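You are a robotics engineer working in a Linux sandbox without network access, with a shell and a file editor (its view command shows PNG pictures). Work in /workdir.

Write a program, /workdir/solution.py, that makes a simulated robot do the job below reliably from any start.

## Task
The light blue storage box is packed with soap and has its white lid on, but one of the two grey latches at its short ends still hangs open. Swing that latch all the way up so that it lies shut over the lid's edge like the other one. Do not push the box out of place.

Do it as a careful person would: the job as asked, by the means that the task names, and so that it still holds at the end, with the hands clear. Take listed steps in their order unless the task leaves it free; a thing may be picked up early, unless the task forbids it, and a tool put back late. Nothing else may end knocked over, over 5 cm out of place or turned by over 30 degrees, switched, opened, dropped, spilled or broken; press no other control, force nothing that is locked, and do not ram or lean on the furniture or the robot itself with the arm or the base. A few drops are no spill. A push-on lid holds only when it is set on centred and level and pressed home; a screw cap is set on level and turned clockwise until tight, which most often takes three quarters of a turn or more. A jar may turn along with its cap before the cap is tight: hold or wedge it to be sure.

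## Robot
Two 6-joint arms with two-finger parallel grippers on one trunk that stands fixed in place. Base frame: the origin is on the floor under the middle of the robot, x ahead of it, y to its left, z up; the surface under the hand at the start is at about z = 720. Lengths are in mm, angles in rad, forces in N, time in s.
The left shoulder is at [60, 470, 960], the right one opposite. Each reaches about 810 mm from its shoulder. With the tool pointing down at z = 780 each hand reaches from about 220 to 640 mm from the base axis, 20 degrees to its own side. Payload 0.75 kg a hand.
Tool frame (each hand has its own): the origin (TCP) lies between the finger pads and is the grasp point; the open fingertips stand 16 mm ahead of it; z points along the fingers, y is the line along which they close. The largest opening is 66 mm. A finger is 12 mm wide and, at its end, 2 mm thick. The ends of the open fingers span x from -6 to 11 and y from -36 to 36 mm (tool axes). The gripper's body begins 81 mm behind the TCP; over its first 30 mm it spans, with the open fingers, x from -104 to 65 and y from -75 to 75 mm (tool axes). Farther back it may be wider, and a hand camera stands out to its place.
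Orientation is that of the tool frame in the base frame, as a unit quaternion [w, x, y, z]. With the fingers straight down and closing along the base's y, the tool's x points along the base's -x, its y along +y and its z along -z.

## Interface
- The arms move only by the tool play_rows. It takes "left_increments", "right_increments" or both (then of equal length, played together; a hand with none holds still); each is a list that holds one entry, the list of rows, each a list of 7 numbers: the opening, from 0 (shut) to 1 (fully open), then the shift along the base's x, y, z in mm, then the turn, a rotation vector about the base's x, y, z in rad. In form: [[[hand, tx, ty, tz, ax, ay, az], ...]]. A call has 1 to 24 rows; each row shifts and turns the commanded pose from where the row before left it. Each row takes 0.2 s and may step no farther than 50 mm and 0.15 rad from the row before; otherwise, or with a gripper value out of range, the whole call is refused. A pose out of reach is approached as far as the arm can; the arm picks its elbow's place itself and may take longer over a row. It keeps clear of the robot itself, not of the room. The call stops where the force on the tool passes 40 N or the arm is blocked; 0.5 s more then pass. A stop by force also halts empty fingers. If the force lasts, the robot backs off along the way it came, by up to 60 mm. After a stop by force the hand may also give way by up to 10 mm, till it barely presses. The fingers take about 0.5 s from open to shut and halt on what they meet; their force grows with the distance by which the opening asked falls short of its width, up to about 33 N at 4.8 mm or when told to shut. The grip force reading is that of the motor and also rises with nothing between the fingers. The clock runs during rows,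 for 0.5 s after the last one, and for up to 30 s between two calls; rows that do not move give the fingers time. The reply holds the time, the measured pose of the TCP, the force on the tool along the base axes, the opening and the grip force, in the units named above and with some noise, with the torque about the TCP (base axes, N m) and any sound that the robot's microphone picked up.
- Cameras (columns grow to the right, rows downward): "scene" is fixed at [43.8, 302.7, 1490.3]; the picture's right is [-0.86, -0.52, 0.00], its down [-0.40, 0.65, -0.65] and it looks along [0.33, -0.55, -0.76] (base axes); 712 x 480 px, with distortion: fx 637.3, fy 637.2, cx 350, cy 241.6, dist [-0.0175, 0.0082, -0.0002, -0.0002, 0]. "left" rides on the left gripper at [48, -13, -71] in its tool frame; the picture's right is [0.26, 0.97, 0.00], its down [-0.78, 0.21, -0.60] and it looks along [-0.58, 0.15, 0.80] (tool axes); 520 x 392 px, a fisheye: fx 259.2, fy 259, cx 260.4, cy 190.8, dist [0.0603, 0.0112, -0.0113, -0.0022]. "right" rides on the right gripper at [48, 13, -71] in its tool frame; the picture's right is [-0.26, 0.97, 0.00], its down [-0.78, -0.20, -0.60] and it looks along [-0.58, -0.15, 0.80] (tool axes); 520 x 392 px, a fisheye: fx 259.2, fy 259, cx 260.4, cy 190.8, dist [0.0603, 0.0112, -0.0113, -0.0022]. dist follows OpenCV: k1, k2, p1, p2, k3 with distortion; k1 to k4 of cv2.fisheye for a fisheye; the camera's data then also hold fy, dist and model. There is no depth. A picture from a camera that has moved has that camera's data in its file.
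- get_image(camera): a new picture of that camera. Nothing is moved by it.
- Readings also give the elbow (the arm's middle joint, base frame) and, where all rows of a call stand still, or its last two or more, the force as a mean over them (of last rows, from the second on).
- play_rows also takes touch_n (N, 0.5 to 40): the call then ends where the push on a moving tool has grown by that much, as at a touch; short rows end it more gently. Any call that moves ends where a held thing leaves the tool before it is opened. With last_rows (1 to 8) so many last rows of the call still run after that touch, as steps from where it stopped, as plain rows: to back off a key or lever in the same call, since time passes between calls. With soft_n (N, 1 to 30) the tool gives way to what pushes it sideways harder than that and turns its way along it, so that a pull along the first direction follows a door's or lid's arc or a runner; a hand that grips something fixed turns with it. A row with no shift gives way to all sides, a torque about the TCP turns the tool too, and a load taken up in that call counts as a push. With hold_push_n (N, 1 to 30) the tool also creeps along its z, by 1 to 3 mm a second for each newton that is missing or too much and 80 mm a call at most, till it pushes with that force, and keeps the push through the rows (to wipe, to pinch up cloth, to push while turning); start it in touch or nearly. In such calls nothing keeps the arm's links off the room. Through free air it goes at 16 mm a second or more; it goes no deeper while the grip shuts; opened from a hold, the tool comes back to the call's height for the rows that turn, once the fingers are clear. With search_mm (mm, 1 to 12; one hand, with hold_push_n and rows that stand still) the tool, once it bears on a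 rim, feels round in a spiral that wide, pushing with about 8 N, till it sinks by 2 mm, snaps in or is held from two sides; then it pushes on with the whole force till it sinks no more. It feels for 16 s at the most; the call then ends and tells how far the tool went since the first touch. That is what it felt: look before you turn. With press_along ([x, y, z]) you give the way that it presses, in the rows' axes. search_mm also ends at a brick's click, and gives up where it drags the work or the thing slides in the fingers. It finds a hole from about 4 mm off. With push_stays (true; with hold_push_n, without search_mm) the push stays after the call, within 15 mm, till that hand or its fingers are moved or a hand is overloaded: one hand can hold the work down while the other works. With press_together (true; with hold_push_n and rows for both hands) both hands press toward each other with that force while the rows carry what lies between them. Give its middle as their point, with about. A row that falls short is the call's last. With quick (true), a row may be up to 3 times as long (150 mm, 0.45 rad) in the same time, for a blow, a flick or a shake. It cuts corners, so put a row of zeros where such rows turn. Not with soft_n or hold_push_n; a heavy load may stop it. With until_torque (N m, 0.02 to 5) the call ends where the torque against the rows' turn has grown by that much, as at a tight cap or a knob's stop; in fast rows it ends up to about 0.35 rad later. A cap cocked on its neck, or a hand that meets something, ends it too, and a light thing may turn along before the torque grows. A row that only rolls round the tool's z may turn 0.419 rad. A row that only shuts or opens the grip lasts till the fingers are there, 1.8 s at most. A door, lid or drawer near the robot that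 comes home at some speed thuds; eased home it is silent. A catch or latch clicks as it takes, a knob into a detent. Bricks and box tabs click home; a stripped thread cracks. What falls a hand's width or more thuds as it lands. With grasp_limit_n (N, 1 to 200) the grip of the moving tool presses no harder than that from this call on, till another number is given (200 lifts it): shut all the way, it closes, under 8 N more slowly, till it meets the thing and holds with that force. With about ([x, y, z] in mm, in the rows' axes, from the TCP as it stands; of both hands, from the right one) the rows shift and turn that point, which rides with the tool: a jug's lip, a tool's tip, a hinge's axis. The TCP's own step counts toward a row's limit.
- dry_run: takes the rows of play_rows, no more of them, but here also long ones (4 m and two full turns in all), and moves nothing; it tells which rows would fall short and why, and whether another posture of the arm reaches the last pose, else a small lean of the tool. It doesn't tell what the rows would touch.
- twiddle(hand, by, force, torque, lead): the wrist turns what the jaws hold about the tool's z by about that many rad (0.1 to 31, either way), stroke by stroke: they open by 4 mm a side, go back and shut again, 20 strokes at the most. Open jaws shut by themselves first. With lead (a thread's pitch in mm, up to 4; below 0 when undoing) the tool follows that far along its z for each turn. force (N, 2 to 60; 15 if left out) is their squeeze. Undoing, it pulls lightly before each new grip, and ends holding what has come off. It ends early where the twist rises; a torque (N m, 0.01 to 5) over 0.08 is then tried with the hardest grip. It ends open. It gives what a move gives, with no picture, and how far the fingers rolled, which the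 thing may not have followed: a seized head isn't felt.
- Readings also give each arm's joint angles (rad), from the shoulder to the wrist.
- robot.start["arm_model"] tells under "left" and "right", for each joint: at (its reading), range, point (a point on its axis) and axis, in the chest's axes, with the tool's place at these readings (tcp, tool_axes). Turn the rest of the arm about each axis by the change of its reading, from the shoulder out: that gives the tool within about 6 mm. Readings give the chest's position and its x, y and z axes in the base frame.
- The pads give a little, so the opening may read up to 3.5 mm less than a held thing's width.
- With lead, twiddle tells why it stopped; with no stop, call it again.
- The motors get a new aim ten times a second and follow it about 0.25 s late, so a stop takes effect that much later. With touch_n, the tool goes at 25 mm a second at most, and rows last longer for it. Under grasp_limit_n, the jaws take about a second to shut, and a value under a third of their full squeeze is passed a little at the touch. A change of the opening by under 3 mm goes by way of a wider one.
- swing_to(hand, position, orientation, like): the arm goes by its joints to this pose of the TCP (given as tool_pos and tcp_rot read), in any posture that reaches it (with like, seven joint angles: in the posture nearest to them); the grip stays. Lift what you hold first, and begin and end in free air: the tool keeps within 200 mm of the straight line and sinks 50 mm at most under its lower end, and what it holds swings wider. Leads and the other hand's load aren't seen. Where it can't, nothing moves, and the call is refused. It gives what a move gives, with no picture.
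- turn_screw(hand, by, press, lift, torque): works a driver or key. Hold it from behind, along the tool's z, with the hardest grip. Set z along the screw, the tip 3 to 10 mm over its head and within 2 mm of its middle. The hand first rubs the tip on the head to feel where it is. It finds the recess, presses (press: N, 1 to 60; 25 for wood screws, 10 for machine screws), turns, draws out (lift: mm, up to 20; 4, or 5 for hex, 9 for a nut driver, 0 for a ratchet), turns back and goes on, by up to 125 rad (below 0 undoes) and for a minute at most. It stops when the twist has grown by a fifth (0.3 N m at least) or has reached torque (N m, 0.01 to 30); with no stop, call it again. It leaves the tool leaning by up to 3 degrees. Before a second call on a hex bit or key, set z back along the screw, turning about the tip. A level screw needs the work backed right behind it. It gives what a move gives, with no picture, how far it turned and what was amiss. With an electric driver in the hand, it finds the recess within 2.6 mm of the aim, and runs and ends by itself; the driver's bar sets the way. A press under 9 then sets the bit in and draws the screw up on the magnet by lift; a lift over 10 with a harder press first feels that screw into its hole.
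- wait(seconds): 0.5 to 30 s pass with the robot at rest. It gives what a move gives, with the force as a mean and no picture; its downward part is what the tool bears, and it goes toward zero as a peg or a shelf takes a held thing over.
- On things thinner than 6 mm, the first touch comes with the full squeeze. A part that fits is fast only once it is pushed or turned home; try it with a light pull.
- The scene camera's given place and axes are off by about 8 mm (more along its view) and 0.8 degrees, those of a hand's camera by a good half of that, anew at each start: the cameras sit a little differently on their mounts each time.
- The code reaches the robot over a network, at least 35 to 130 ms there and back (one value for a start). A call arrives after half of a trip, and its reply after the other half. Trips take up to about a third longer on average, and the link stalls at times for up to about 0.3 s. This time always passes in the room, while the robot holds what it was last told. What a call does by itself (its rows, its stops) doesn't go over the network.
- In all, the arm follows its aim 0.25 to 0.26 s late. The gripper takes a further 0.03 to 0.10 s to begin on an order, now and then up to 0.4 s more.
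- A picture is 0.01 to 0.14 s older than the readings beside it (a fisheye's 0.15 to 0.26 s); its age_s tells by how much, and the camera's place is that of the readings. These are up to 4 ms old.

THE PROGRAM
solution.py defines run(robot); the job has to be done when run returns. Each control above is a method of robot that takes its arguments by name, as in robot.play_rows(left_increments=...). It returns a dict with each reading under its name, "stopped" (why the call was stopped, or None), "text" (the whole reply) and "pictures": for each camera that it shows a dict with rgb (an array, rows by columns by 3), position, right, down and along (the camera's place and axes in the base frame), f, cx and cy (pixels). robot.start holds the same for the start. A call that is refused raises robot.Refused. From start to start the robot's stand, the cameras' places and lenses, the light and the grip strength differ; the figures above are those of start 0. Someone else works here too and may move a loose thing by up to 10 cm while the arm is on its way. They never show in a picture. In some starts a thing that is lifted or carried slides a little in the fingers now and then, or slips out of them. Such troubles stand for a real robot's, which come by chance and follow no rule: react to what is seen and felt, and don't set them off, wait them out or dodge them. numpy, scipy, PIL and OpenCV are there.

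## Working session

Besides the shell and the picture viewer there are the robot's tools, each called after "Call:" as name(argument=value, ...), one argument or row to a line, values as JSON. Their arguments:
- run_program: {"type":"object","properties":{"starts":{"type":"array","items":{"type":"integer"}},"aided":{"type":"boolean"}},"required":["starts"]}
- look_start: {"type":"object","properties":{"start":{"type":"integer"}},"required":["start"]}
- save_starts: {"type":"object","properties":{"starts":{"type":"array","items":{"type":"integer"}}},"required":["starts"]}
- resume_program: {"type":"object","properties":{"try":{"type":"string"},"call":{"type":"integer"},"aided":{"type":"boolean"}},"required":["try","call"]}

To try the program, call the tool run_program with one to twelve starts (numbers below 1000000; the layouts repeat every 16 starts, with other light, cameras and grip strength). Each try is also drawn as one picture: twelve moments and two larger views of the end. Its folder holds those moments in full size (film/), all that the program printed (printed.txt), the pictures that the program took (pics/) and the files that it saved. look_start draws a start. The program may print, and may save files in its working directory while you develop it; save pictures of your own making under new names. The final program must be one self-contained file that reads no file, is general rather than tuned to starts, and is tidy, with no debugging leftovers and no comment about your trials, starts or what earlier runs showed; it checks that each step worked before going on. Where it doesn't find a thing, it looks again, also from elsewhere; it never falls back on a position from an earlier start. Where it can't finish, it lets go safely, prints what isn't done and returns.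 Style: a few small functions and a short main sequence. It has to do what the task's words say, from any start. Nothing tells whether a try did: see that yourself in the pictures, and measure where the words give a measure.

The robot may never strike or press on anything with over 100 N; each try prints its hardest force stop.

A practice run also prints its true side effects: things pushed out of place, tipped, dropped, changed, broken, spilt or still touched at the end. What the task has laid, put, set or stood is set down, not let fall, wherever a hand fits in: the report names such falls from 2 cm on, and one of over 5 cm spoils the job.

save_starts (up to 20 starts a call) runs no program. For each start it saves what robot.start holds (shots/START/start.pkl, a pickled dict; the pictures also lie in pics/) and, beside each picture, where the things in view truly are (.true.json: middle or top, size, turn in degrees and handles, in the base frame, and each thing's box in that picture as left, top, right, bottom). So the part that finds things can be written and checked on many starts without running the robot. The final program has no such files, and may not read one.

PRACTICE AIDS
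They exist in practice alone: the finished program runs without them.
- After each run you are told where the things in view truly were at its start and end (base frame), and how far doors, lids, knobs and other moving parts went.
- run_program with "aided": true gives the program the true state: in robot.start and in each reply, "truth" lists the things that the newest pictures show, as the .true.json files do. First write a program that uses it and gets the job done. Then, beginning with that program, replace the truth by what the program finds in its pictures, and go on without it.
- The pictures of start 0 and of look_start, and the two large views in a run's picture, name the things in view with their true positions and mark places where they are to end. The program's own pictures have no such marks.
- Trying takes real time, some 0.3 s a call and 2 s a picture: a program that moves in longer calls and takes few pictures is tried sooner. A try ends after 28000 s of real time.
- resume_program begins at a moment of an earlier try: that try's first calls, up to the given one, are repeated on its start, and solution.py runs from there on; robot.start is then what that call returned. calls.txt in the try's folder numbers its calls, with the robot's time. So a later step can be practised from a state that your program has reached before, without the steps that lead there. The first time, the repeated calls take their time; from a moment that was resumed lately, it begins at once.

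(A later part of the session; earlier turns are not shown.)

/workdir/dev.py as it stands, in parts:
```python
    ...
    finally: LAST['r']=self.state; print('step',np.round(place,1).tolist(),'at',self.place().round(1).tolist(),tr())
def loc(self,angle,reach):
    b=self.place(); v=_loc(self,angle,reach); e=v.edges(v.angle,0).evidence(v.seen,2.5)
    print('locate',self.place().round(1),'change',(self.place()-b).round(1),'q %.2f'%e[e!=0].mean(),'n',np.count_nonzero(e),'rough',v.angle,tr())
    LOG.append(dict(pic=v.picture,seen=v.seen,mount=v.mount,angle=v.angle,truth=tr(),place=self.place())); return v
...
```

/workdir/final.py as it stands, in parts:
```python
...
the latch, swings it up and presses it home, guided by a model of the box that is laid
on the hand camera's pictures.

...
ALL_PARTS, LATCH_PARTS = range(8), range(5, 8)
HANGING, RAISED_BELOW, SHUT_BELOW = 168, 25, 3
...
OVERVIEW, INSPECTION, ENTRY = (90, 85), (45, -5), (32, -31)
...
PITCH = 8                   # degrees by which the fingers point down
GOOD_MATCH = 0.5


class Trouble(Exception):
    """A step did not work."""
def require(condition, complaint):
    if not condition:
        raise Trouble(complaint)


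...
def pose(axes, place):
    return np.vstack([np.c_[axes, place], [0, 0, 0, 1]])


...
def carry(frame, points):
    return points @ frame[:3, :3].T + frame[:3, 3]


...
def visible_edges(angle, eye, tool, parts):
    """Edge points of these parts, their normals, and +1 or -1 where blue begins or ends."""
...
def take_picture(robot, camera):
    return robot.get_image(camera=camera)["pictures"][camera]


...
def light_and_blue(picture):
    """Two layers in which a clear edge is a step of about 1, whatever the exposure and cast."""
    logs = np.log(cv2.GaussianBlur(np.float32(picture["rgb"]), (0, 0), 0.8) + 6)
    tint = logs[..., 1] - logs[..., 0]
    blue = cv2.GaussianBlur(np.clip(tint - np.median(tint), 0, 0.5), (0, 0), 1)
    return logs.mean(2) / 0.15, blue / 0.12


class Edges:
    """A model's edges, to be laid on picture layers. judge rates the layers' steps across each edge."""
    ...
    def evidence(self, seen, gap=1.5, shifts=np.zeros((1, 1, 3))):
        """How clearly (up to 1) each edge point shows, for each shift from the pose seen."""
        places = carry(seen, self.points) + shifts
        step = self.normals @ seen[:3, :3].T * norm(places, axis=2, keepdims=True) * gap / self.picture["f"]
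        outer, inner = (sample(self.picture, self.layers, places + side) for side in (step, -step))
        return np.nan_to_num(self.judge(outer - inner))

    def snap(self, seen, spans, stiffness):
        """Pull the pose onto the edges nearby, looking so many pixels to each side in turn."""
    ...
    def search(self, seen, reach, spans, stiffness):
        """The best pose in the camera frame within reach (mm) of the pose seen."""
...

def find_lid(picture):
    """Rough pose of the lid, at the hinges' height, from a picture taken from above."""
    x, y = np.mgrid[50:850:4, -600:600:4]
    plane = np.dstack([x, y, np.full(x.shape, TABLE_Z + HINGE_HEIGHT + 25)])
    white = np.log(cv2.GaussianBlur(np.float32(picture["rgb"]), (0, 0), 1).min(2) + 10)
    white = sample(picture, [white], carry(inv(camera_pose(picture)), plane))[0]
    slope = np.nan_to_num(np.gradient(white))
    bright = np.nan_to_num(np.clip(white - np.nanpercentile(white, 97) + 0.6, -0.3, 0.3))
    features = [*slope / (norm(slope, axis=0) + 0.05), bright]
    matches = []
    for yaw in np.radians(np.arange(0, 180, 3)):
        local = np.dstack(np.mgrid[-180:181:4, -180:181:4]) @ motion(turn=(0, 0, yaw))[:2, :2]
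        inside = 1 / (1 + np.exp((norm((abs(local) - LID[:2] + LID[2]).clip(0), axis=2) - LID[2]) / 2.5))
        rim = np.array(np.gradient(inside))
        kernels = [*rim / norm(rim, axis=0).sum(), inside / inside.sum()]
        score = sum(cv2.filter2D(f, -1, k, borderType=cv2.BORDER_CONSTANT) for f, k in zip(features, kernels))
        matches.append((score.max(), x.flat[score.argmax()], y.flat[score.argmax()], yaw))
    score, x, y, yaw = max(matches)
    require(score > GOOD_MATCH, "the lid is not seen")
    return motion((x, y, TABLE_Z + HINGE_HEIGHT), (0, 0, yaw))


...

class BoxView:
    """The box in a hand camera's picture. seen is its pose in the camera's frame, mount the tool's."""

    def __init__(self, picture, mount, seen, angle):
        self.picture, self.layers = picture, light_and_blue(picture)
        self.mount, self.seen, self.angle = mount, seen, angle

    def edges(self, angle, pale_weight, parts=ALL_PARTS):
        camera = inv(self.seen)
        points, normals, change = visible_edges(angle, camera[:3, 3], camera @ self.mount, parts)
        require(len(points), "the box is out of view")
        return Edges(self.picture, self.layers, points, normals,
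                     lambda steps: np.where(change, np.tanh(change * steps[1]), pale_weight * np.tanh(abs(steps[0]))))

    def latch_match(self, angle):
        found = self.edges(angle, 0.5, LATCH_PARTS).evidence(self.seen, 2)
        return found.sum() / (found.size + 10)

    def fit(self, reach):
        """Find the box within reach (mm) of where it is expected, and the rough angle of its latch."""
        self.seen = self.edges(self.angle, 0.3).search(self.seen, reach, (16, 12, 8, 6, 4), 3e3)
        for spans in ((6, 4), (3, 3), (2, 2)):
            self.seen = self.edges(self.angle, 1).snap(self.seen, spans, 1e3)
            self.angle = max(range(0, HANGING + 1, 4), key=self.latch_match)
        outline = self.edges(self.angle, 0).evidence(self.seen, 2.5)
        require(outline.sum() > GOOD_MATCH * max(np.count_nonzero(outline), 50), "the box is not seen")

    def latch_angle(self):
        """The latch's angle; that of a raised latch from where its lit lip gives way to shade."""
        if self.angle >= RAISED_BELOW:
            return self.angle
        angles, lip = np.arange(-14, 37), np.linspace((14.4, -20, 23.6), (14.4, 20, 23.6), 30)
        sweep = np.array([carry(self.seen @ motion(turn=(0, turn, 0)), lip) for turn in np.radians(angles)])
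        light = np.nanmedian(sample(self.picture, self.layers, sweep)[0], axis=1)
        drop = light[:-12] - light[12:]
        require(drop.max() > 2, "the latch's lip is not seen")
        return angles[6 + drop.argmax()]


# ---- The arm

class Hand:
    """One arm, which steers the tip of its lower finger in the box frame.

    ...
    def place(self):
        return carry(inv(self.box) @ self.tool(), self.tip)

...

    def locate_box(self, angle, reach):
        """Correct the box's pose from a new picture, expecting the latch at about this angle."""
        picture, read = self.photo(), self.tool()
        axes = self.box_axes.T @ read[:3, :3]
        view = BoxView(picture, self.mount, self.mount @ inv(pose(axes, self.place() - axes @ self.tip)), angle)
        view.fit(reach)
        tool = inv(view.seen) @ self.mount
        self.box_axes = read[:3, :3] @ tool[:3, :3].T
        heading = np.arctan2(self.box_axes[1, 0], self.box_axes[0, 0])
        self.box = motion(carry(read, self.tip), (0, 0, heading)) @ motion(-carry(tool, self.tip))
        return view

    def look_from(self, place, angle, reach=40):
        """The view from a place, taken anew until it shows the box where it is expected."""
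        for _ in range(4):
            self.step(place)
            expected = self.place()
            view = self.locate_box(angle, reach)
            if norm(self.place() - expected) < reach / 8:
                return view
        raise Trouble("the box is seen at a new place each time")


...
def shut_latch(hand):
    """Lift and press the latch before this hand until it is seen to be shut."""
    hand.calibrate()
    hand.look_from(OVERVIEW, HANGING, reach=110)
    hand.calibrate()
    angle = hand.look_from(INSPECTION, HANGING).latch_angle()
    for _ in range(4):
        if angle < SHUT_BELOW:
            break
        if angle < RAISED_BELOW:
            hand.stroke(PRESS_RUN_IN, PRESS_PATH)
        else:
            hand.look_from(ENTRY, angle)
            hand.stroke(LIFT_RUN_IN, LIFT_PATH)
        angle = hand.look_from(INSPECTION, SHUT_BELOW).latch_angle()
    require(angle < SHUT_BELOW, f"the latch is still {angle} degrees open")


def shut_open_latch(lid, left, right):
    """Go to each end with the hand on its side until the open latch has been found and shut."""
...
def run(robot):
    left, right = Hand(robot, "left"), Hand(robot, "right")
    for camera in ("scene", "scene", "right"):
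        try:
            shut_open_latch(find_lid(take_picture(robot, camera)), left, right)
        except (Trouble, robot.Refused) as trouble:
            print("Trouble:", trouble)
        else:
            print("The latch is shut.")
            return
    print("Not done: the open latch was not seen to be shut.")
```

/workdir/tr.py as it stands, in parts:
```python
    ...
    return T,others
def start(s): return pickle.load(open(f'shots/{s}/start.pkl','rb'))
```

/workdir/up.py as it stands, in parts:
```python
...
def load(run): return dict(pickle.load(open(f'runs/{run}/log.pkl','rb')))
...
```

View /workdir/runs/019_start14/film.png

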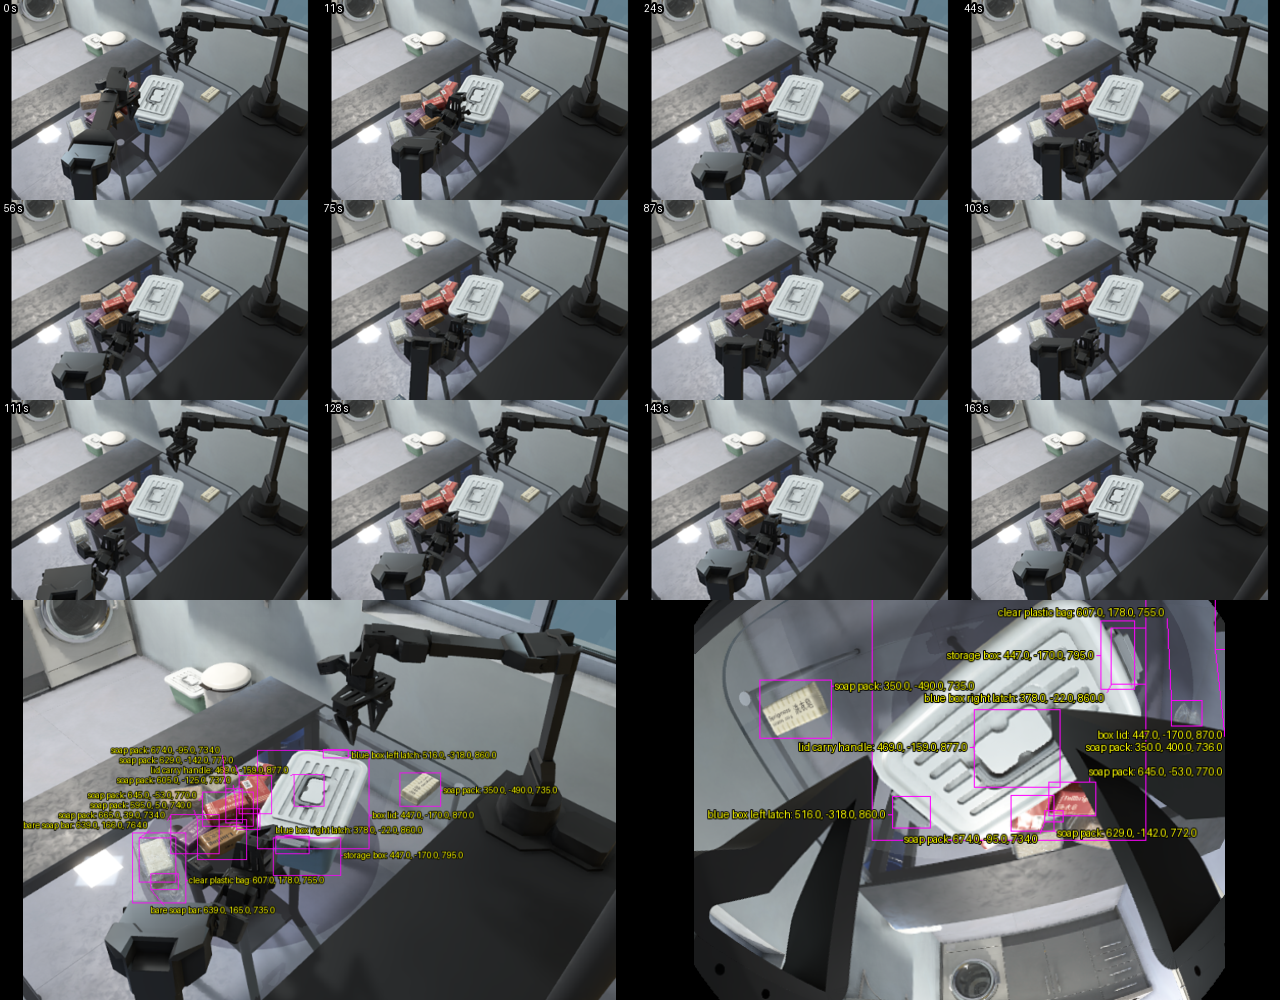

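```bash
cd /workdir && python - <<'EOF'
s=open('final.py').read()
a=s.index('class BoxView'); b=s.index('    def latch_angle(')
s=s[:a]+'''class BoxView:
    """The box's model fitted to a hand camera's picture, within reach (mm) of a first guess.

    seen is the box's pose in the camera's frame, mount the tool's, angle the latch's rough angle.
    """

    def __init__(self, picture, mount, seen, angle, reach):
        self.picture, self.layers = picture, light_and_blue(picture)
        self.mount, self.seen, self.angle = mount, seen, angle
        self.seen = self.edges(angle, 0.3).search(seen, reach, (16, 12, 8, 6, 4), 3e3)
        for spans in ((6, 4), (3, 3), (2, 2)):
            self.seen = self.edges(self.angle, 1).snap(self.seen, spans, 1e3)
            self.angle = max(range(0, HANGING + 1, 4), key=self.latch_match)

    def edges(self, angle, pale_weight, parts=ALL_PARTS):
        camera = inv(self.seen)
        points, normals, change = visible_edges(angle, camera[:3, 3], camera @ self.mount, parts)
        return Edges(self.picture, self.layers, points, normals,
                     lambda steps: np.where(change, np.tanh(change * steps[1]), pale_weight * np.tanh(abs(steps[0]))))

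    def blue_match(self):
        found = self.edges(self.angle, 0).evidence(self.seen, 2.5)
        return found.sum() / max(np.count_nonzero(found), 60)

    def latch_match(self, angle):
        found = self.edges(angle, 0.5, LATCH_PARTS).evidence(self.seen, 2)
        return found.sum() / (found.size + 10)

'''+s[b:]
s=s.replace('''        places = carry(seen, self.points) + shifts
''','''        if not len(self.points):
            return np.zeros((len(shifts), 0))
        places = carry(seen, self.points) + shifts
''')
s=s.replace('''    def locate_box(self, angle, reach):
        """Correct the box's pose from a new picture, expecting the latch at about this angle."""''','''    def locate_box(self, reach):
        """Correct the box's pose from a new picture."""''')
s=s.replace('''        view = BoxView(picture, self.mount, self.mount @ inv(pose(axes, self.place() - axes @ self.tip)), angle)
        view.fit(reach)
''','''        expected = self.mount @ inv(pose(axes, self.place() - axes @ self.tip))
        view = find_box(picture, self.mount, expected, reach)
''')
s=s.replace('''

# ---- The arm
''','''

def find_box(picture, mount, expected, reach):
    """The better of the fits that begin with the latch up and with it hanging."""
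    view = max((BoxView(picture, mount, expected, angle, reach) for angle in (0, HANGING)), key=BoxView.blue_match)
    require(view.blue_match() > 0.6, "the box is not seen")
    return view


# ---- The arm
''')
s=s.replace('GOOD_MATCH = 0.5\n','').replace('GOOD_MATCH','0.5')
s=s.replace('def look_from(self, place, angle, reach=40)','def look_from(self, place, reach=40)').replace('self.locate_box(angle, reach)','self.locate_box(reach)')
s=s.replace('OVERVIEW, HANGING, reach','OVERVIEW, reach').replace('(INSPECTION, HANGING)','(INSPECTION)').replace('(INSPECTION, SHUT_BELOW)','(INSPECTION)').replace('(ENTRY, angle)','(ENTRY)')
s=s.replace('("scene", "scene", "right")','("scene", "scene", "right", "scene")')
open('final.py','w').write(s)
d=open('dev.py').read().replace('self,angle,reach','self,reach'); open('dev.py','w').write(d)
EOF
cat > t_lid.py <<'EOF'
import pickle,json,glob,final; from final import *
from multiprocessing import Pool
cv2.setNumThreads(0)
src=open('final.py').read().replace('require(score > 0.5, "the lid is not seen")','S.append(score)'); G={'S':[]}; exec(src,G)
def f(s):
    st=pickle.load(open(f'shots/{s}/start.pkl','rb')); T=[t for p in glob.glob(f'shots/{s}/**/*.true.json',recursive=True) for t in (lambda j:j if isinstance(j,list) else j['things'])(json.load(open(p))) if t['name']=='box lid'][0]
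    o=[]
    for c in('scene','right'):
        l=G['find_lid'](st['pictures'][c]); o+=[G['S'][-1],norm(l[:2,3]-T['middle'][:2]),np.degrees(np.arctan2(l[1,0],l[0,0]))]
    return o
with Pool(2) as P: R=np.array(P.map(f,range(56)))
np.set_printoptions(suppress=True,precision=2,linewidth=200)
print(np.sort(R[:,0])); print(R[:,1].max(),R[:,2].min(),R[:,2].max()); print(R[np.argsort(R[:,0])[:5]]); print(R[np.argsort(-R[:,4])[:6]])
EOF
OMP_NUM_THREADS=1 python t_lid.py
cat > fault.py <<'EOF'


_st=Hand.stroke; N=[0]; _run0=_run
def stroke(self,run_in,path):
    N[0]+=1
    if N[0]==1: return
    _st(self,run_in,path)
    if N[0]==2: raise Trouble('injected')
Hand.stroke=stroke
def _run(robot):
    _run0(robot)
    try: shut_open_latch(find_lid(take_picture(robot,'scene')),Hand(robot,'left'),Hand(robot,'right'))
    except (Trouble,robot.Refused) as e: print('Trouble',e)
EOF
cat final.py dev.py fault.py > solution.py; python -c "import solution"
```

```text
multiprocessing.pool.RemoteTraceback: 
"""
Traceback (most recent call last):
  File "/workdir/t_lid.py", line 9, in f
    l=G['find_lid'](st['pictures'][c]); o+=[G['S'][-1],norm(l[:2,3]-T['middle'][:2]),np.degrees(np.arctan2(l[1,0],l[0,0]))]
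                                                                    ~^^^^^^^^^^
KeyError: 'middle'
"""

The above exception was the direct cause of the following exception:

Traceback (most recent call last):
  File "/workdir/t_lid.py", line 11, in <module>
    with Pool(2) as P: R=np.array(P.map(f,range(56)))
                                  ~~~~~^^^^^^^^^^^^^
KeyError: 'middle'
```

Call:
run_program(
  starts=[16,17],
  aided=true,
)

```text
start 16: the program ran to its end; ended at 156 s after 108 calls; force stops 0; side effects: none; picture: runs/020_start16/film.png
truly, at the start (base frame, mm): blue box right latch middle [331.0, -29.0, 831.0], turned to 168.0 degrees (shut 0.0, open 168.0); blue box left latch middle [466.0, -318.0, 860.0], turned to 0.0 degrees (shut 0.0, open 168.0); lid carry handle middle [420.0, -159.0, 877.0], turned to -0.0 degrees (shut 0.0, open 90.0); box lid middle [397.0, -170.0, 870.0], turned 115.0 degrees; storage box middle [397.0, -170.0, 795.0], turned 115.0 degrees; soap pack middle [571.0, -267.0, 742.0], turned 103.0 degrees; soap pack middle [579.0, -142.0, 772.0], turned 160.0 degrees; soap pack middle [555.0, -125.0, 737.0], turned 91.0 degrees; soap pack middle [652.0, -212.0, 737.0], turned 114.0 degrees; soap pack middle [595.0, -53.0, 770.0], turned 67.0 degrees; soap pack middle [624.0, -95.0, 734.0], turned 94.0 degrees; soap pack middle [300.0, -490.0, 735.0], turned 90.0 degrees; soap pack middle [545.0, 5.0, 740.0], turned 80.0 degrees; soap pack middle [717.0, -133.0, 737.0], turned -89.0 degrees; clear plastic bag middle [557.0, 178.0, 755.0]; soap pack middle [615.0, 39.0, 734.0], turned 96.0 degrees
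truly, at the end (base frame, mm): blue box right latch middle [327.0, -21.0, 860.0], turned to 0.0 degrees (shut 0.0, open 168.0); blue box left latch middle [466.0, -317.0, 860.0], turned to 0.0 degrees (shut 0.0, open 168.0); soap pack middle [571.0, -267.0, 742.0], turned 103.0 degrees; lid carry handle middle [419.0, -158.0, 877.0], turned to -0.0 degrees (shut 0.0, open 90.0); box lid middle [396.0, -169.0, 870.0], turned 115.0 degrees; storage box middle [396.0, -169.0, 795.0], turned 115.0 degrees; soap pack middle [652.0, -212.0, 737.0], turned 114.0 degrees; soap pack middle [300.0, -490.0, 735.0], turned 90.0 degrees; soap pack middle [579.0, -142.0, 772.0], turned 160.0 degrees; soap pack middle [545.0, 5.0, 740.0], turned 80.0 degrees; soap pack middle [555.0, -125.0, 737.0], turned 91.0 degrees; clear plastic bag middle [557.0, 178.0, 755.0]; bare soap bar middle [589.0, 166.0, 764.0], turned 160.0 degrees; soap pack middle [595.0, -53.0, 770.0], turned 67.0 degrees; bare soap bar middle [589.0, 165.0, 735.0], turned 159.0 degrees; soap pack middle [624.0, -95.0, 734.0], turned 94.0 degrees
truly, parts that move: blue box right latch turns from 0 (shut) to 168 (open) degrees: 168 at the start, -0 to 168 on the way, 0 at the end; blue box left latch turns from 0 (shut) to 168 (open) degrees: 0 at the start, 0 to 0 on the way, 0 at the end; lid carry handle turns from 0 (shut) to 90 (open) degrees: -0 at the start, -0 to -0 on the way, -0 at the end
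ANGLE 0 [(0.0; The latch is shut.; ANGLE -1 [(0.0; ANGLE 0 [(0.0; Trouble no open latch is seen

start 17: the program ran to its end; ended at 129 s after 93 calls; force stops 0; side effects: none; picture: runs/020_start17/film.png
truly, at the start (base frame, mm): blue box right latch middle [431.0, -29.0, 831.0], turned to 168.0 degrees (shut 0.0, open 168.0); box lid middle [497.0, -170.0, 870.0], turned 115.0 degrees; lid carry handle middle [520.0, -159.0, 877.0], turned to -0.0 degrees (shut 0.0, open 90.0); storage box middle [497.0, -170.0, 795.0], turned 115.0 degrees; soap pack middle [400.0, 400.0, 736.0], turned 90.0 degrees; blue box left latch middle [566.0, -318.0, 860.0], turned to 0.0 degrees (shut 0.0, open 168.0); clear plastic bag middle [657.0, 178.0, 755.0]; bare soap bar middle [689.0, 166.0, 764.0], turned 160.0 degrees; soap pack middle [645.0, 5.0, 740.0], turned 80.0 degrees
truly, at the end (base frame, mm): blue box right latch middle [426.0, -22.0, 860.0], turned to 0.0 degrees (shut 0.0, open 168.0); lid carry handle middle [518.0, -158.0, 877.0], turned to -0.0 degrees (shut 0.0, open 90.0); box lid middle [496.0, -169.0, 870.0], turned 115.0 degrees; storage box middle [496.0, -169.0, 795.0], turned 115.0 degrees; soap pack middle [645.0, 5.0, 740.0], turned 80.0 degrees; clear plastic bag middle [657.0, 178.0, 755.0]; bare soap bar middle [689.0, 166.0, 764.0], turned 160.0 degrees; soap pack middle [695.0, -53.0, 770.0], turned 67.0 degrees; bare soap bar middle [689.0, 165.0, 735.0], turned 159.0 degrees; soap pack middle [655.0, -125.0, 737.0], turned 91.0 degrees; soap pack middle [715.0, 39.0, 734.0], turned 96.0 degrees; soap pack middle [679.0, -142.0, 772.0], turned 160.0 degrees; soap pack middle [400.0, 400.0, 736.0],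 turned 90.0 degrees; blue box left latch middle [566.0, -316.0, 860.0], turned to 0.0 degrees (shut 0.0, open 168.0); soap pack middle [724.0, -95.0, 734.0], turned 94.0 degrees
truly, parts that move: blue box right latch turns from 0 (shut) to 168 (open) degrees: 168 at the start, -0 to 168 on the way, 0 at the end; lid carry handle turns from 0 (shut) to 90 (open) degrees: -0 at the start, -0 to -0 on the way, -0 at the end; blue box left latch turns from 0 (shut) to 168 (open) degrees: 0 at the start, 0 to 0 on the way, 0 at the end
ANGLE 12 [(15.6; ANGLE 0 [(0.0; The latch is shut.; ANGLE -1 [(0.0; Trouble it found no way there; nothing moved
```

```bash
cd /workdir && for s in 16 17; do echo == $s; grep -vE '^step|^fingers' runs/020_start$s/dev.txt | tr -s ' ' | sed 's/, \[[0-9., -]*\])\]//'; done
```

```text
== 16
locate [66.2 -1.2 76.2] change [-23.7 -1.8 -8.2] q 0.87 n 160 rough 168 [(168.0
locate [88.5 0.9 91.8] change [-0.5 1.8 0.5] q 0.87 n 152 rough 168 [(168.0
locate [46.4 0. -7. ] change [ 0.1 0.3 -1.7] q 0.83 n 225 rough 168 [(168.0
ANGLE 168 [(168.0
locate [ 30.8 -0.6 -31.6] change [-1.1 -0.7 -0.7] q 0.78 n 283 rough 168 [(168.0
locate [43.5 0.2 -1.8] change [0.8 0. 0.8] q 0.85 n 248 rough 168 [(168.0
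ANGLE 168 [(168.0
locate [ 31.8 0.4 -31.4] change [-0.8 0.2 -1. ] q 0.78 n 281 rough 168 [(168.0
Trouble: injected
locate [64.8 -1.2 81.6] change [-24.5 -1.2 -7.6] q 0.86 n 108 rough 12 [(15.7
locate [89.7 0.9 89.8] change [ 0.4 0.7 -1.8] q 0.86 n 111 rough 16 [(15.7
locate [46. 2.2 -1.9] change [0.8 0.8 1.4] q 0.83 n 161 rough 12 [(15.7
ANGLE 13 [(15.7
locate [43.7 -0.3 -5.7] change [-1.4 -0.5 -1.7] q 0.86 n 157 rough 0 [(0.0
ANGLE 0 [(0.0
The latch is shut.
locate [64.1 -3.4 80.3] change [-25.2 -2.9 -7.3] q 0.86 n 107 rough 0 [(0.0
locate [89.1 1.7 91.6] change [-0.3 2.2 0.4] q 0.86 n 108 rough 0 [(0.0
locate [46. 0.9 -4.9] change [ 0.1 0.2 -0.9] q 0.86 n 159 rough 0 [(0.0
ANGLE -1 [(0.0
locate [114.6 -7. 83.1] change [24.2 -7.8 -0.5] q 0.87 n 113 rough 0 [(0.0
locate [91.1 -0.1 82.8] change [ 0.3 -0.4 0.1] q 0.89 n 108 rough 0 [(0.0
locate [43.4 -0.1 -6.8] change [-0.7 0. 2. ] q 0.90 n 158 rough 0 [(0.0
ANGLE 0 [(0.0
Trouble no open latch is seen
== 17
locate [113.9 -10.1 89.5] change [ 24. -11.3 2.6] q 0.86 n 158 rough 168 [(168.0
locate [90. 1.2 82.6] change [-0.9 1.8 -1. ] q 0.86 n 142 rough 168 [(168.0
locate [45.8 2.9 -7.1] change [-0.6 2.7 -1.6] q 0.82 n 224 rough 168 [(168.0
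ANGLE 168 [(168.0
locate [ 32.3 1. -32.7] change [-0.8 0.4 -0.8] q 0.80 n 291 rough 168 [(168.0
locate [44.8 -1.2 -3.1] change [ 1.1 -0.6 0.6] q 0.83 n 258 rough 168 [(168.0
ANGLE 168 [(168.0
locate [ 31.8 1.7 -31.7] change [-1. 1.2 -0.2] q 0.81 n 292 rough 168 [(168.0
Trouble: injected
locate [109. -12.7 90. ] change [ 18.8 -13.3 1.8] q 0.85 n 118 rough 16 [(15.6
locate [89.7 1.4 83.7] change [-0.6 1. -2.2] q 0.84 n 95 rough 16 [(15.6
locate [43.8 4.2 -3. ] change [-1.4 2.9 2.1] q 0.81 n 153 rough 12 [(15.6
ANGLE 12 [(15.6
locate [45.8 -2.8 -8.7] change [-0.7 -2.8 -2.8] q 0.85 n 149 rough 0 [(0.0
ANGLE 0 [(0.0
The latch is shut.
locate [103.6 -14. 89.7] change [ 13.9 -14. 1.5] q 0.86 n 110 rough 0 [(0.0
locate [89. 2.4 85.5] change [-0.6 1.5 -1.2] q 0.87 n 93 rough 0 [(0.0
locate [45.1 3.4 -5.8] change [-0.4 2.5 -1. ] q 0.85 n 152 rough 0 [(0.0
ANGLE -1 [(0.0
Trouble it found no way there; nothing moved
```

```bash
cd /workdir && sed -i "s/T\['middle'\]\[:2\]/np.array([v for k,v in T.items() if isinstance(v,list) and len(v)==3][0][:2])/" t_lid.py && OMP_NUM_THREADS=1 python t_lid.py; sed -n '1,62p' final.py; sed -n '/^class BoxView/,$p' final.py; awk 'length>120' final.py; python -m pyflakes final.py 2>&1 | head -3
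```

```text
[0.57 0.58 0.6  0.6  0.61 0.62 0.63 0.64 0.64 0.64 0.65 0.66 0.66 0.68 0.68 0.69 0.7  0.7  0.7  0.71 0.71 0.71 0.71 0.72 0.72 0.72 0.74 0.75 0.75 0.76 0.76 0.76 0.76 0.76 0.76 0.77 0.77 0.77 0.78
 0.78 0.8  0.8  0.8  0.81 0.81 0.82 0.82 0.88 0.88 0.9  0.91 0.91 0.91 0.91 0.93 0.96]
42.1070065428546 111.00000000000001 117.0
[[  0.57   9.22 114.     0.59  15.65 117.  ]
 [  0.58  26.93 117.     0.52  21.1  120.  ]
 [  0.6   14.32 114.     0.75  18.03 120.  ]
 [  0.6   12.53 114.     0.71   7.81 117.  ]
 [  0.61  22.2  114.     0.64  25.24 111.  ]]
[[  0.81  13.45 114.     0.45 313.68  81.  ]
 [  0.9   19.1  117.     0.66  63.16 111.  ]
 [  0.71   6.71 114.     0.66  45.31 114.  ]
 [  0.93  18.03 114.     0.57  32.45 114.  ]
 [  0.7   12.21 111.     0.51  30.41 153.  ]
 [  0.66  14.87 114.     0.49  28.65 138.  ]]
"""Shut the open latch of the light blue storage box with one fingertip.

The open hand lies on its side before the end of the box. Its lower finger slides under
the latch, swings it up and presses it home, guided by a model of the box that is laid
on the hand camera's pictures.

Poses are 4 x 4 matrices. The box frame lies in the middle of a latch's hinge: x points
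out of the box, y along the hinge and z up. Latch angles are in degrees, 0 when shut.
"""
from itertools import product

import cv2
import numpy as np
from numpy.linalg import inv, norm
from scipy.linalg import null_space
from scipy.spatial import ConvexHull
from scipy.spatial.transform import Rotation

# The box.
TABLE_Z = 720
HINGE_HEIGHT = 126
HINGE_OFFSET = 158          # from the middle of the box
LID = (151, 100, 41)        # half length, half width, corner radius
ALL_PARTS, LATCH_PARTS = range(8), range(5, 8)
HANGING, RAISED_BELOW, SHUT_BELOW = 168, 25, 3

# Places of the fingertip in the box frame, as (x, z). A run-in leads under the latch's lip. The
# path then aims above the lip, so that the soft arm bears up against it and spares the box.
OVERVIEW, INSPECTION, ENTRY = (90, 85), (45, -5), (32, -31)
LIFT_RUN_IN = [(26, -31), (20, -31), (13, -31), (0, -31), (-18, -31)]
LIFT_PATH = [(-18, -27), (-18, -21), (-9, -22), (-2, -21), (5, -18), (11, -14),
             (16, -9), (19, -3), (20, 3), (19, 9), (17, 14), (14.5, 17)]
PRESS_RUN_IN = [(38, 11), (31, 11), (24, 11), (16, 12)]
PRESS_PATH = [(15, 20), (14, 27), (9, 29), (6.5, 29)]
RELEASE_PATH = [(20, 11), (40, 8)]

# The open finger on the tool's +y side: its tip, its straight edges (start, end, whether
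# the same side is always the darker one) and its outer bounds.
FINGERTIP = np.array([3, 33, 16])
FINGER_EDGES = [
    ((-2.2, 33.1, 16.5), (-27.3, 39.8, -54.7), True),
    ((8.4, 32.6, 15.5), (-2.2, 33.1, 16.5), True),
    ((1.3, 34.9, -1.9), (-17.5, 39.9, -54.9), True),
    ((14.6, 50.1, -18.7), (7.2, 35.5, 16.9), False),
    ((8.4, 32.6, 15.5), (18.1, 38.7, -37.8), False),
    ((1.3, 34.9, -1.9), (10.6, 38.9, -45.8), False),
    ((-17.5, 39.9, -54.9), (13.9, 39.9, -55.3), False)]
FINGER_BOUNDS = np.array([*product((-3.5, 9.5), (32, 36.5), [17.5]), *product((-28, 22), (38, 64), [-52])])
BOTH_FINGERS = np.array([[1, 1, 1], [1, -1, 1]])

# The arm: its moving joints, and how far (rad) each stays behind its aim by weight and by friction.
JOINTS = [0, 1, 3, 4, 5, 6]
SAG = np.array([0, -24, -4, 0, -4, 0]) / 1000
PLAY = np.array([2.5, 22, 8, 2, 4, 3]) / 1000
PITCH = 8                   # degrees by which the fingers point down


class Trouble(Exception):
    """A step did not work."""


def require(condition, complaint):
class BoxView:
    """The box's model fitted to a hand camera's picture, within reach (mm) of a first guess.

    seen is the box's pose in the camera's frame, mount the tool's, angle the latch's rough angle.
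    """

    def __init__(self, picture, mount, seen, angle, reach):
        self.picture, self.layers = picture, light_and_blue(picture)
        self.mount, self.seen, self.angle = mount, seen, angle
        self.seen = self.edges(angle, 0.3).search(seen, reach, (16, 12, 8, 6, 4), 3e3)
        for spans in ((6, 4), (3, 3), (2, 2)):
            self.seen = self.edges(self.angle, 1).snap(self.seen, spans, 1e3)
            self.angle = max(range(0, HANGING + 1, 4), key=self.latch_match)

    def edges(self, angle, pale_weight, parts=ALL_PARTS):
        camera = inv(self.seen)
        points, normals, change = visible_edges(angle, camera[:3, 3], camera @ self.mount, parts)
        return Edges(self.picture, self.layers, points, normals,
                     lambda steps: np.where(change, np.tanh(change * steps[1]), pale_weight * np.tanh(abs(steps[0]))))

    def blue_match(self):
        found = self.edges(self.angle, 0).evidence(self.seen, 2.5)
        return found.sum() / max(np.count_nonzero(found), 60)

    def latch_match(self, angle):
        found = self.edges(angle, 0.5, LATCH_PARTS).evidence(self.seen, 2)
        return found.sum() / (found.size + 10)

    def latch_angle(self):
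        """The latch's angle; that of a raised latch from where its lit lip gives way to shade."""
        if self.angle >= RAISED_BELOW:
            return self.angle
        angles, lip = np.arange(-14, 37), np.linspace((14.4, -20, 23.6), (14.4, 20, 23.6), 30)
        sweep = np.array([carry(self.seen @ motion(turn=(0, turn, 0)), lip) for turn in np.radians(angles)])
        light = np.nanmedian(sample(self.picture, self.layers, sweep)[0], axis=1)
        drop = light[:-12] - light[12:]
        require(drop.max() > 2, "the latch's lip is not seen")
        return angles[6 + drop.argmax()]


def find_box(picture, mount, expected, reach):
    """The better of the fits that begin with the latch up and with it hanging."""
    view = max((BoxView(picture, mount, expected, angle, reach) for angle in (0, HANGING)), key=BoxView.blue_match)
    require(view.blue_match() > 0.6, "the box is not seen")
    return view


# ---- The arm

class Hand:
    """One arm, which steers the tip of its lower finger in the box frame.

    The tool truly points a few degrees off its readings, so the box is kept twice in terms
    of the readings: box is its pose for places, box_axes are its axes for attitudes.
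    """

    def __init__(self, robot, name):
        side = 1 if name == "left" else -1
        self.robot, self.name, self.state = robot, name, robot.start
        self.tip = FINGERTIP * [1, side, 1]
        self.attitude = Rotation.from_euler("YZ", [-90 - PITCH, 90 * side], degrees=True).as_matrix()
        self.pictures = [robot.start["pictures"][name]]
        self.mount = inv(camera_pose(self.pictures[0])) @ self.tool()
        self.aim = self.box = self.box_axes = None
        self.has_worked = False

    def tool(self):
        axes = Rotation.from_quat(np.roll(self.state[self.name + "_tcp_rot"], -1)).as_matrix()
        return pose(axes, self.state[self.name + "_tool_pos"])

    def place(self):
        return carry(inv(self.box) @ self.tool(), self.tip)

    def goal(self, x, z):
        axes = self.box_axes @ self.attitude
        return pose(axes, carry(self.box, [x, 0, z]) - axes @ self.tip)

    def jacobian(self):
        model, columns = self.robot.start["arm_model"][self.name], []
        link = pose(np.transpose(self.state["chest axes"]), self.state["chest position"])
        for joint in JOINTS:
            axis, point = link[:3, :3] @ model["axis"][joint], carry(link, model["point"][joint])
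            columns.append([*np.cross(axis, self.tool()[:3, 3] - point), *axis])
            turn = self.state[self.name + "_joint angles"][joint] - model["at"][joint]
            link = motion(point, axis * turn) @ motion(-point) @ link
        return np.transpose(columns)

    def swing_before(self, box):
        """Turn the hand on its side, high up before this end of the box."""
        self.box, self.box_axes = box, box[:3, :3]
        self.aim = self.goal(*OVERVIEW)
        self.state = self.robot.swing_to(
            hand=self.name, position=self.aim[:3, 3].tolist(),
            orientation=np.roll(Rotation.from_matrix(self.aim[:3, :3]).as_quat(), 1).tolist(),
            like=[*self.state[self.name + "_joint angles"][:4], 0, -0.8, 0])
        require(not self.state["stopped"], "the swing to the box was stopped")

    def step(self, place, trim=0, tolerance=15):
        """Move straight to a place, aiming beyond it by as much as the joints stay behind."""
        goal, jacobian = self.goal(*place), self.jacobian()
        gap = np.linalg.solve(jacobian, difference(goal, self.tool()))
        lead = jacobian @ (SAG + PLAY * np.clip(gap / 0.003, -1, 1)) + trim
        aim = pose(motion(turn=lead[3:])[:3, :3] @ goal[:3, :3], goal[:3, 3] + lead[:3])
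        change = difference(aim, self.aim)
        count = min(24, int(max(norm(change[:3]) / 15, norm(change[3:]) / 0.1)) + 1)
        self.state = self.robot.play_rows(**{self.name + "_increments": [[[1, *(change / count).tolist()]] * count]})
        cut_short = self.state["stopped"] or "out of reach" in self.state["text"]
        self.aim = self.tool() if cut_short else aim
        require(not cut_short and norm(self.place()[::2] - place) < tolerance, "the hand did not get to its place")

    def stroke(self, run_in, path):
        """Slide under the lip, making up for each miss in the next step; then work the latch and let go."""
        self.step(run_in[0])
        trim = np.zeros(6)
        for place in run_in[1:]:
            self.step(place, trim, tolerance=5)
            trim += difference(self.goal(*place), self.tool()) / 2
        self.has_worked = True
        for place in path + RELEASE_PATH:
            self.step(place)

    def withdraw(self):
        x, _, z = self.place()
        self.step((max(x, OVERVIEW[0]), z))
        self.step(OVERVIEW)

    def photo(self):
        self.state = self.robot.wait(seconds=0.5)
        return take_picture(self.robot, self.name)

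    def calibrate(self):
        """Measure where the fingers lie before the camera, with one more background behind them."""
        self.pictures.append(self.photo())
        self.mount = find_fingers(self.pictures, self.mount)

    def locate_box(self, reach):
        """Correct the box's pose from a new picture."""
        picture, read = self.photo(), self.tool()
        axes = self.box_axes.T @ read[:3, :3]
        expected = self.mount @ inv(pose(axes, self.place() - axes @ self.tip))
        view = find_box(picture, self.mount, expected, reach)
        tool = inv(view.seen) @ self.mount
        self.box_axes = read[:3, :3] @ tool[:3, :3].T
        heading = np.arctan2(self.box_axes[1, 0], self.box_axes[0, 0])
        self.box = motion(carry(read, self.tip), (0, 0, heading)) @ motion(-carry(tool, self.tip))
        return view

    def look_from(self, place, reach=40):
        """The view from a place, taken anew until it shows the box where it is expected."""
        for _ in range(4):
            self.step(place)
            expected = self.place()
            view = self.locate_box(reach)
            if norm(self.place() - expected) < reach / 8:
                return view
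        raise Trouble("the box is seen at a new place each time")


# ---- The job

def both_ends(lid):
    """The box frames of the two short ends, first the one that faces the robot."""
    ends = [lid @ motion(turn=(0, 0, turn)) @ motion((HINGE_OFFSET, 0, 0)) for turn in (0, np.pi)]
    return sorted(ends, key=lambda end: end[0, 3])


def shut_latch(hand):
    """Lift and press the latch before this hand until it is seen to be shut."""
    hand.calibrate()
    hand.look_from(OVERVIEW, reach=110)
    hand.calibrate()
    angle = hand.look_from(INSPECTION).latch_angle()
    for _ in range(4):
        if angle < SHUT_BELOW:
            break
        if angle < RAISED_BELOW:
            hand.stroke(PRESS_RUN_IN, PRESS_PATH)
        else:
            hand.look_from(ENTRY)
            hand.stroke(LIFT_RUN_IN, LIFT_PATH)
        angle = hand.look_from(INSPECTION).latch_angle()
    require(angle < SHUT_BELOW, f"the latch is still {angle} degrees open")


def shut_open_latch(lid, left, right):
    """Go to each end with the hand on its side until the open latch has been found and shut."""
    for end in both_ends(lid):
        hand = left if end[1, 0] > 0 else right
        hand.swing_before(end)
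        try:
            shut_latch(hand)
        finally:
            hand.withdraw()
        if hand.has_worked:
            return
    raise Trouble("no open latch is seen")


def run(robot):
    left, right = Hand(robot, "left"), Hand(robot, "right")
    for camera in ("scene", "scene", "right", "scene"):
        try:
            shut_open_latch(find_lid(take_picture(robot, camera)), left, right)
        except (Trouble, robot.Refused) as trouble:
            print("Trouble:", trouble)
        else:
            print("The latch is shut.")
            return
    print("Not done: the open latch was not seen to be shut.")
python3.13: No module named pyflakes
```

```bash
cd /workdir && python - <<'EOF'
s=open('final.py').read()
def rep(a,b):
    global s
    assert s.count(a)==1,a
    s=s.replace(a,b)
rep('''ALL_PARTS, LATCH_PARTS = range(8), range(5, 8)
HANGING, RAISED_BELOW, SHUT_BELOW = 168, 25, 3
''','''ALL_PARTS = range(8)        # as box_parts lists them
LATCH_PARTS = range(5, 8)
HANGING = 168               # angle of a latch that hangs open
RAISED_BELOW = 25           # a raised latch leans on the lid and has yet to snap over its edge
SHUT_BELOW = 3
''')
rep('RELEASE_PATH = [(20, 11), (40, 8)]\n','RELEASE_PATH = [(20, 11), (40, 8)]\nMOST_STROKES = 6\n')
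rep('self.has_worked = False','self.strokes = 0')
rep('self.has_worked = True','self.strokes += 1')
rep('if hand.has_worked:','if hand.strokes:')
rep('''    angle = hand.look_from(INSPECTION).latch_angle()
    for _ in range(4):
        if angle < SHUT_BELOW:
            break
''','''    while (angle := hand.look_from(INSPECTION).latch_angle()) >= SHUT_BELOW:
        require(hand.strokes < MOST_STROKES, f"the latch is still {angle} degrees open")
''')
rep('''        angle = hand.look_from(INSPECTION).latch_angle()
    require(angle < SHUT_BELOW, f"the latch is still {angle} degrees open")
''','')
rep('require(score > 0.5,','require(score > 0.4,')
rep('self.mount, self.seen, self.angle = mount, seen, angle\n','self.mount, self.seen, self.angle = mount, seen, angle\n')
open('final.py','w').write(s)
EOF
cp final.py solution.py; python -c "import solution"
```

```text
(no output)
```

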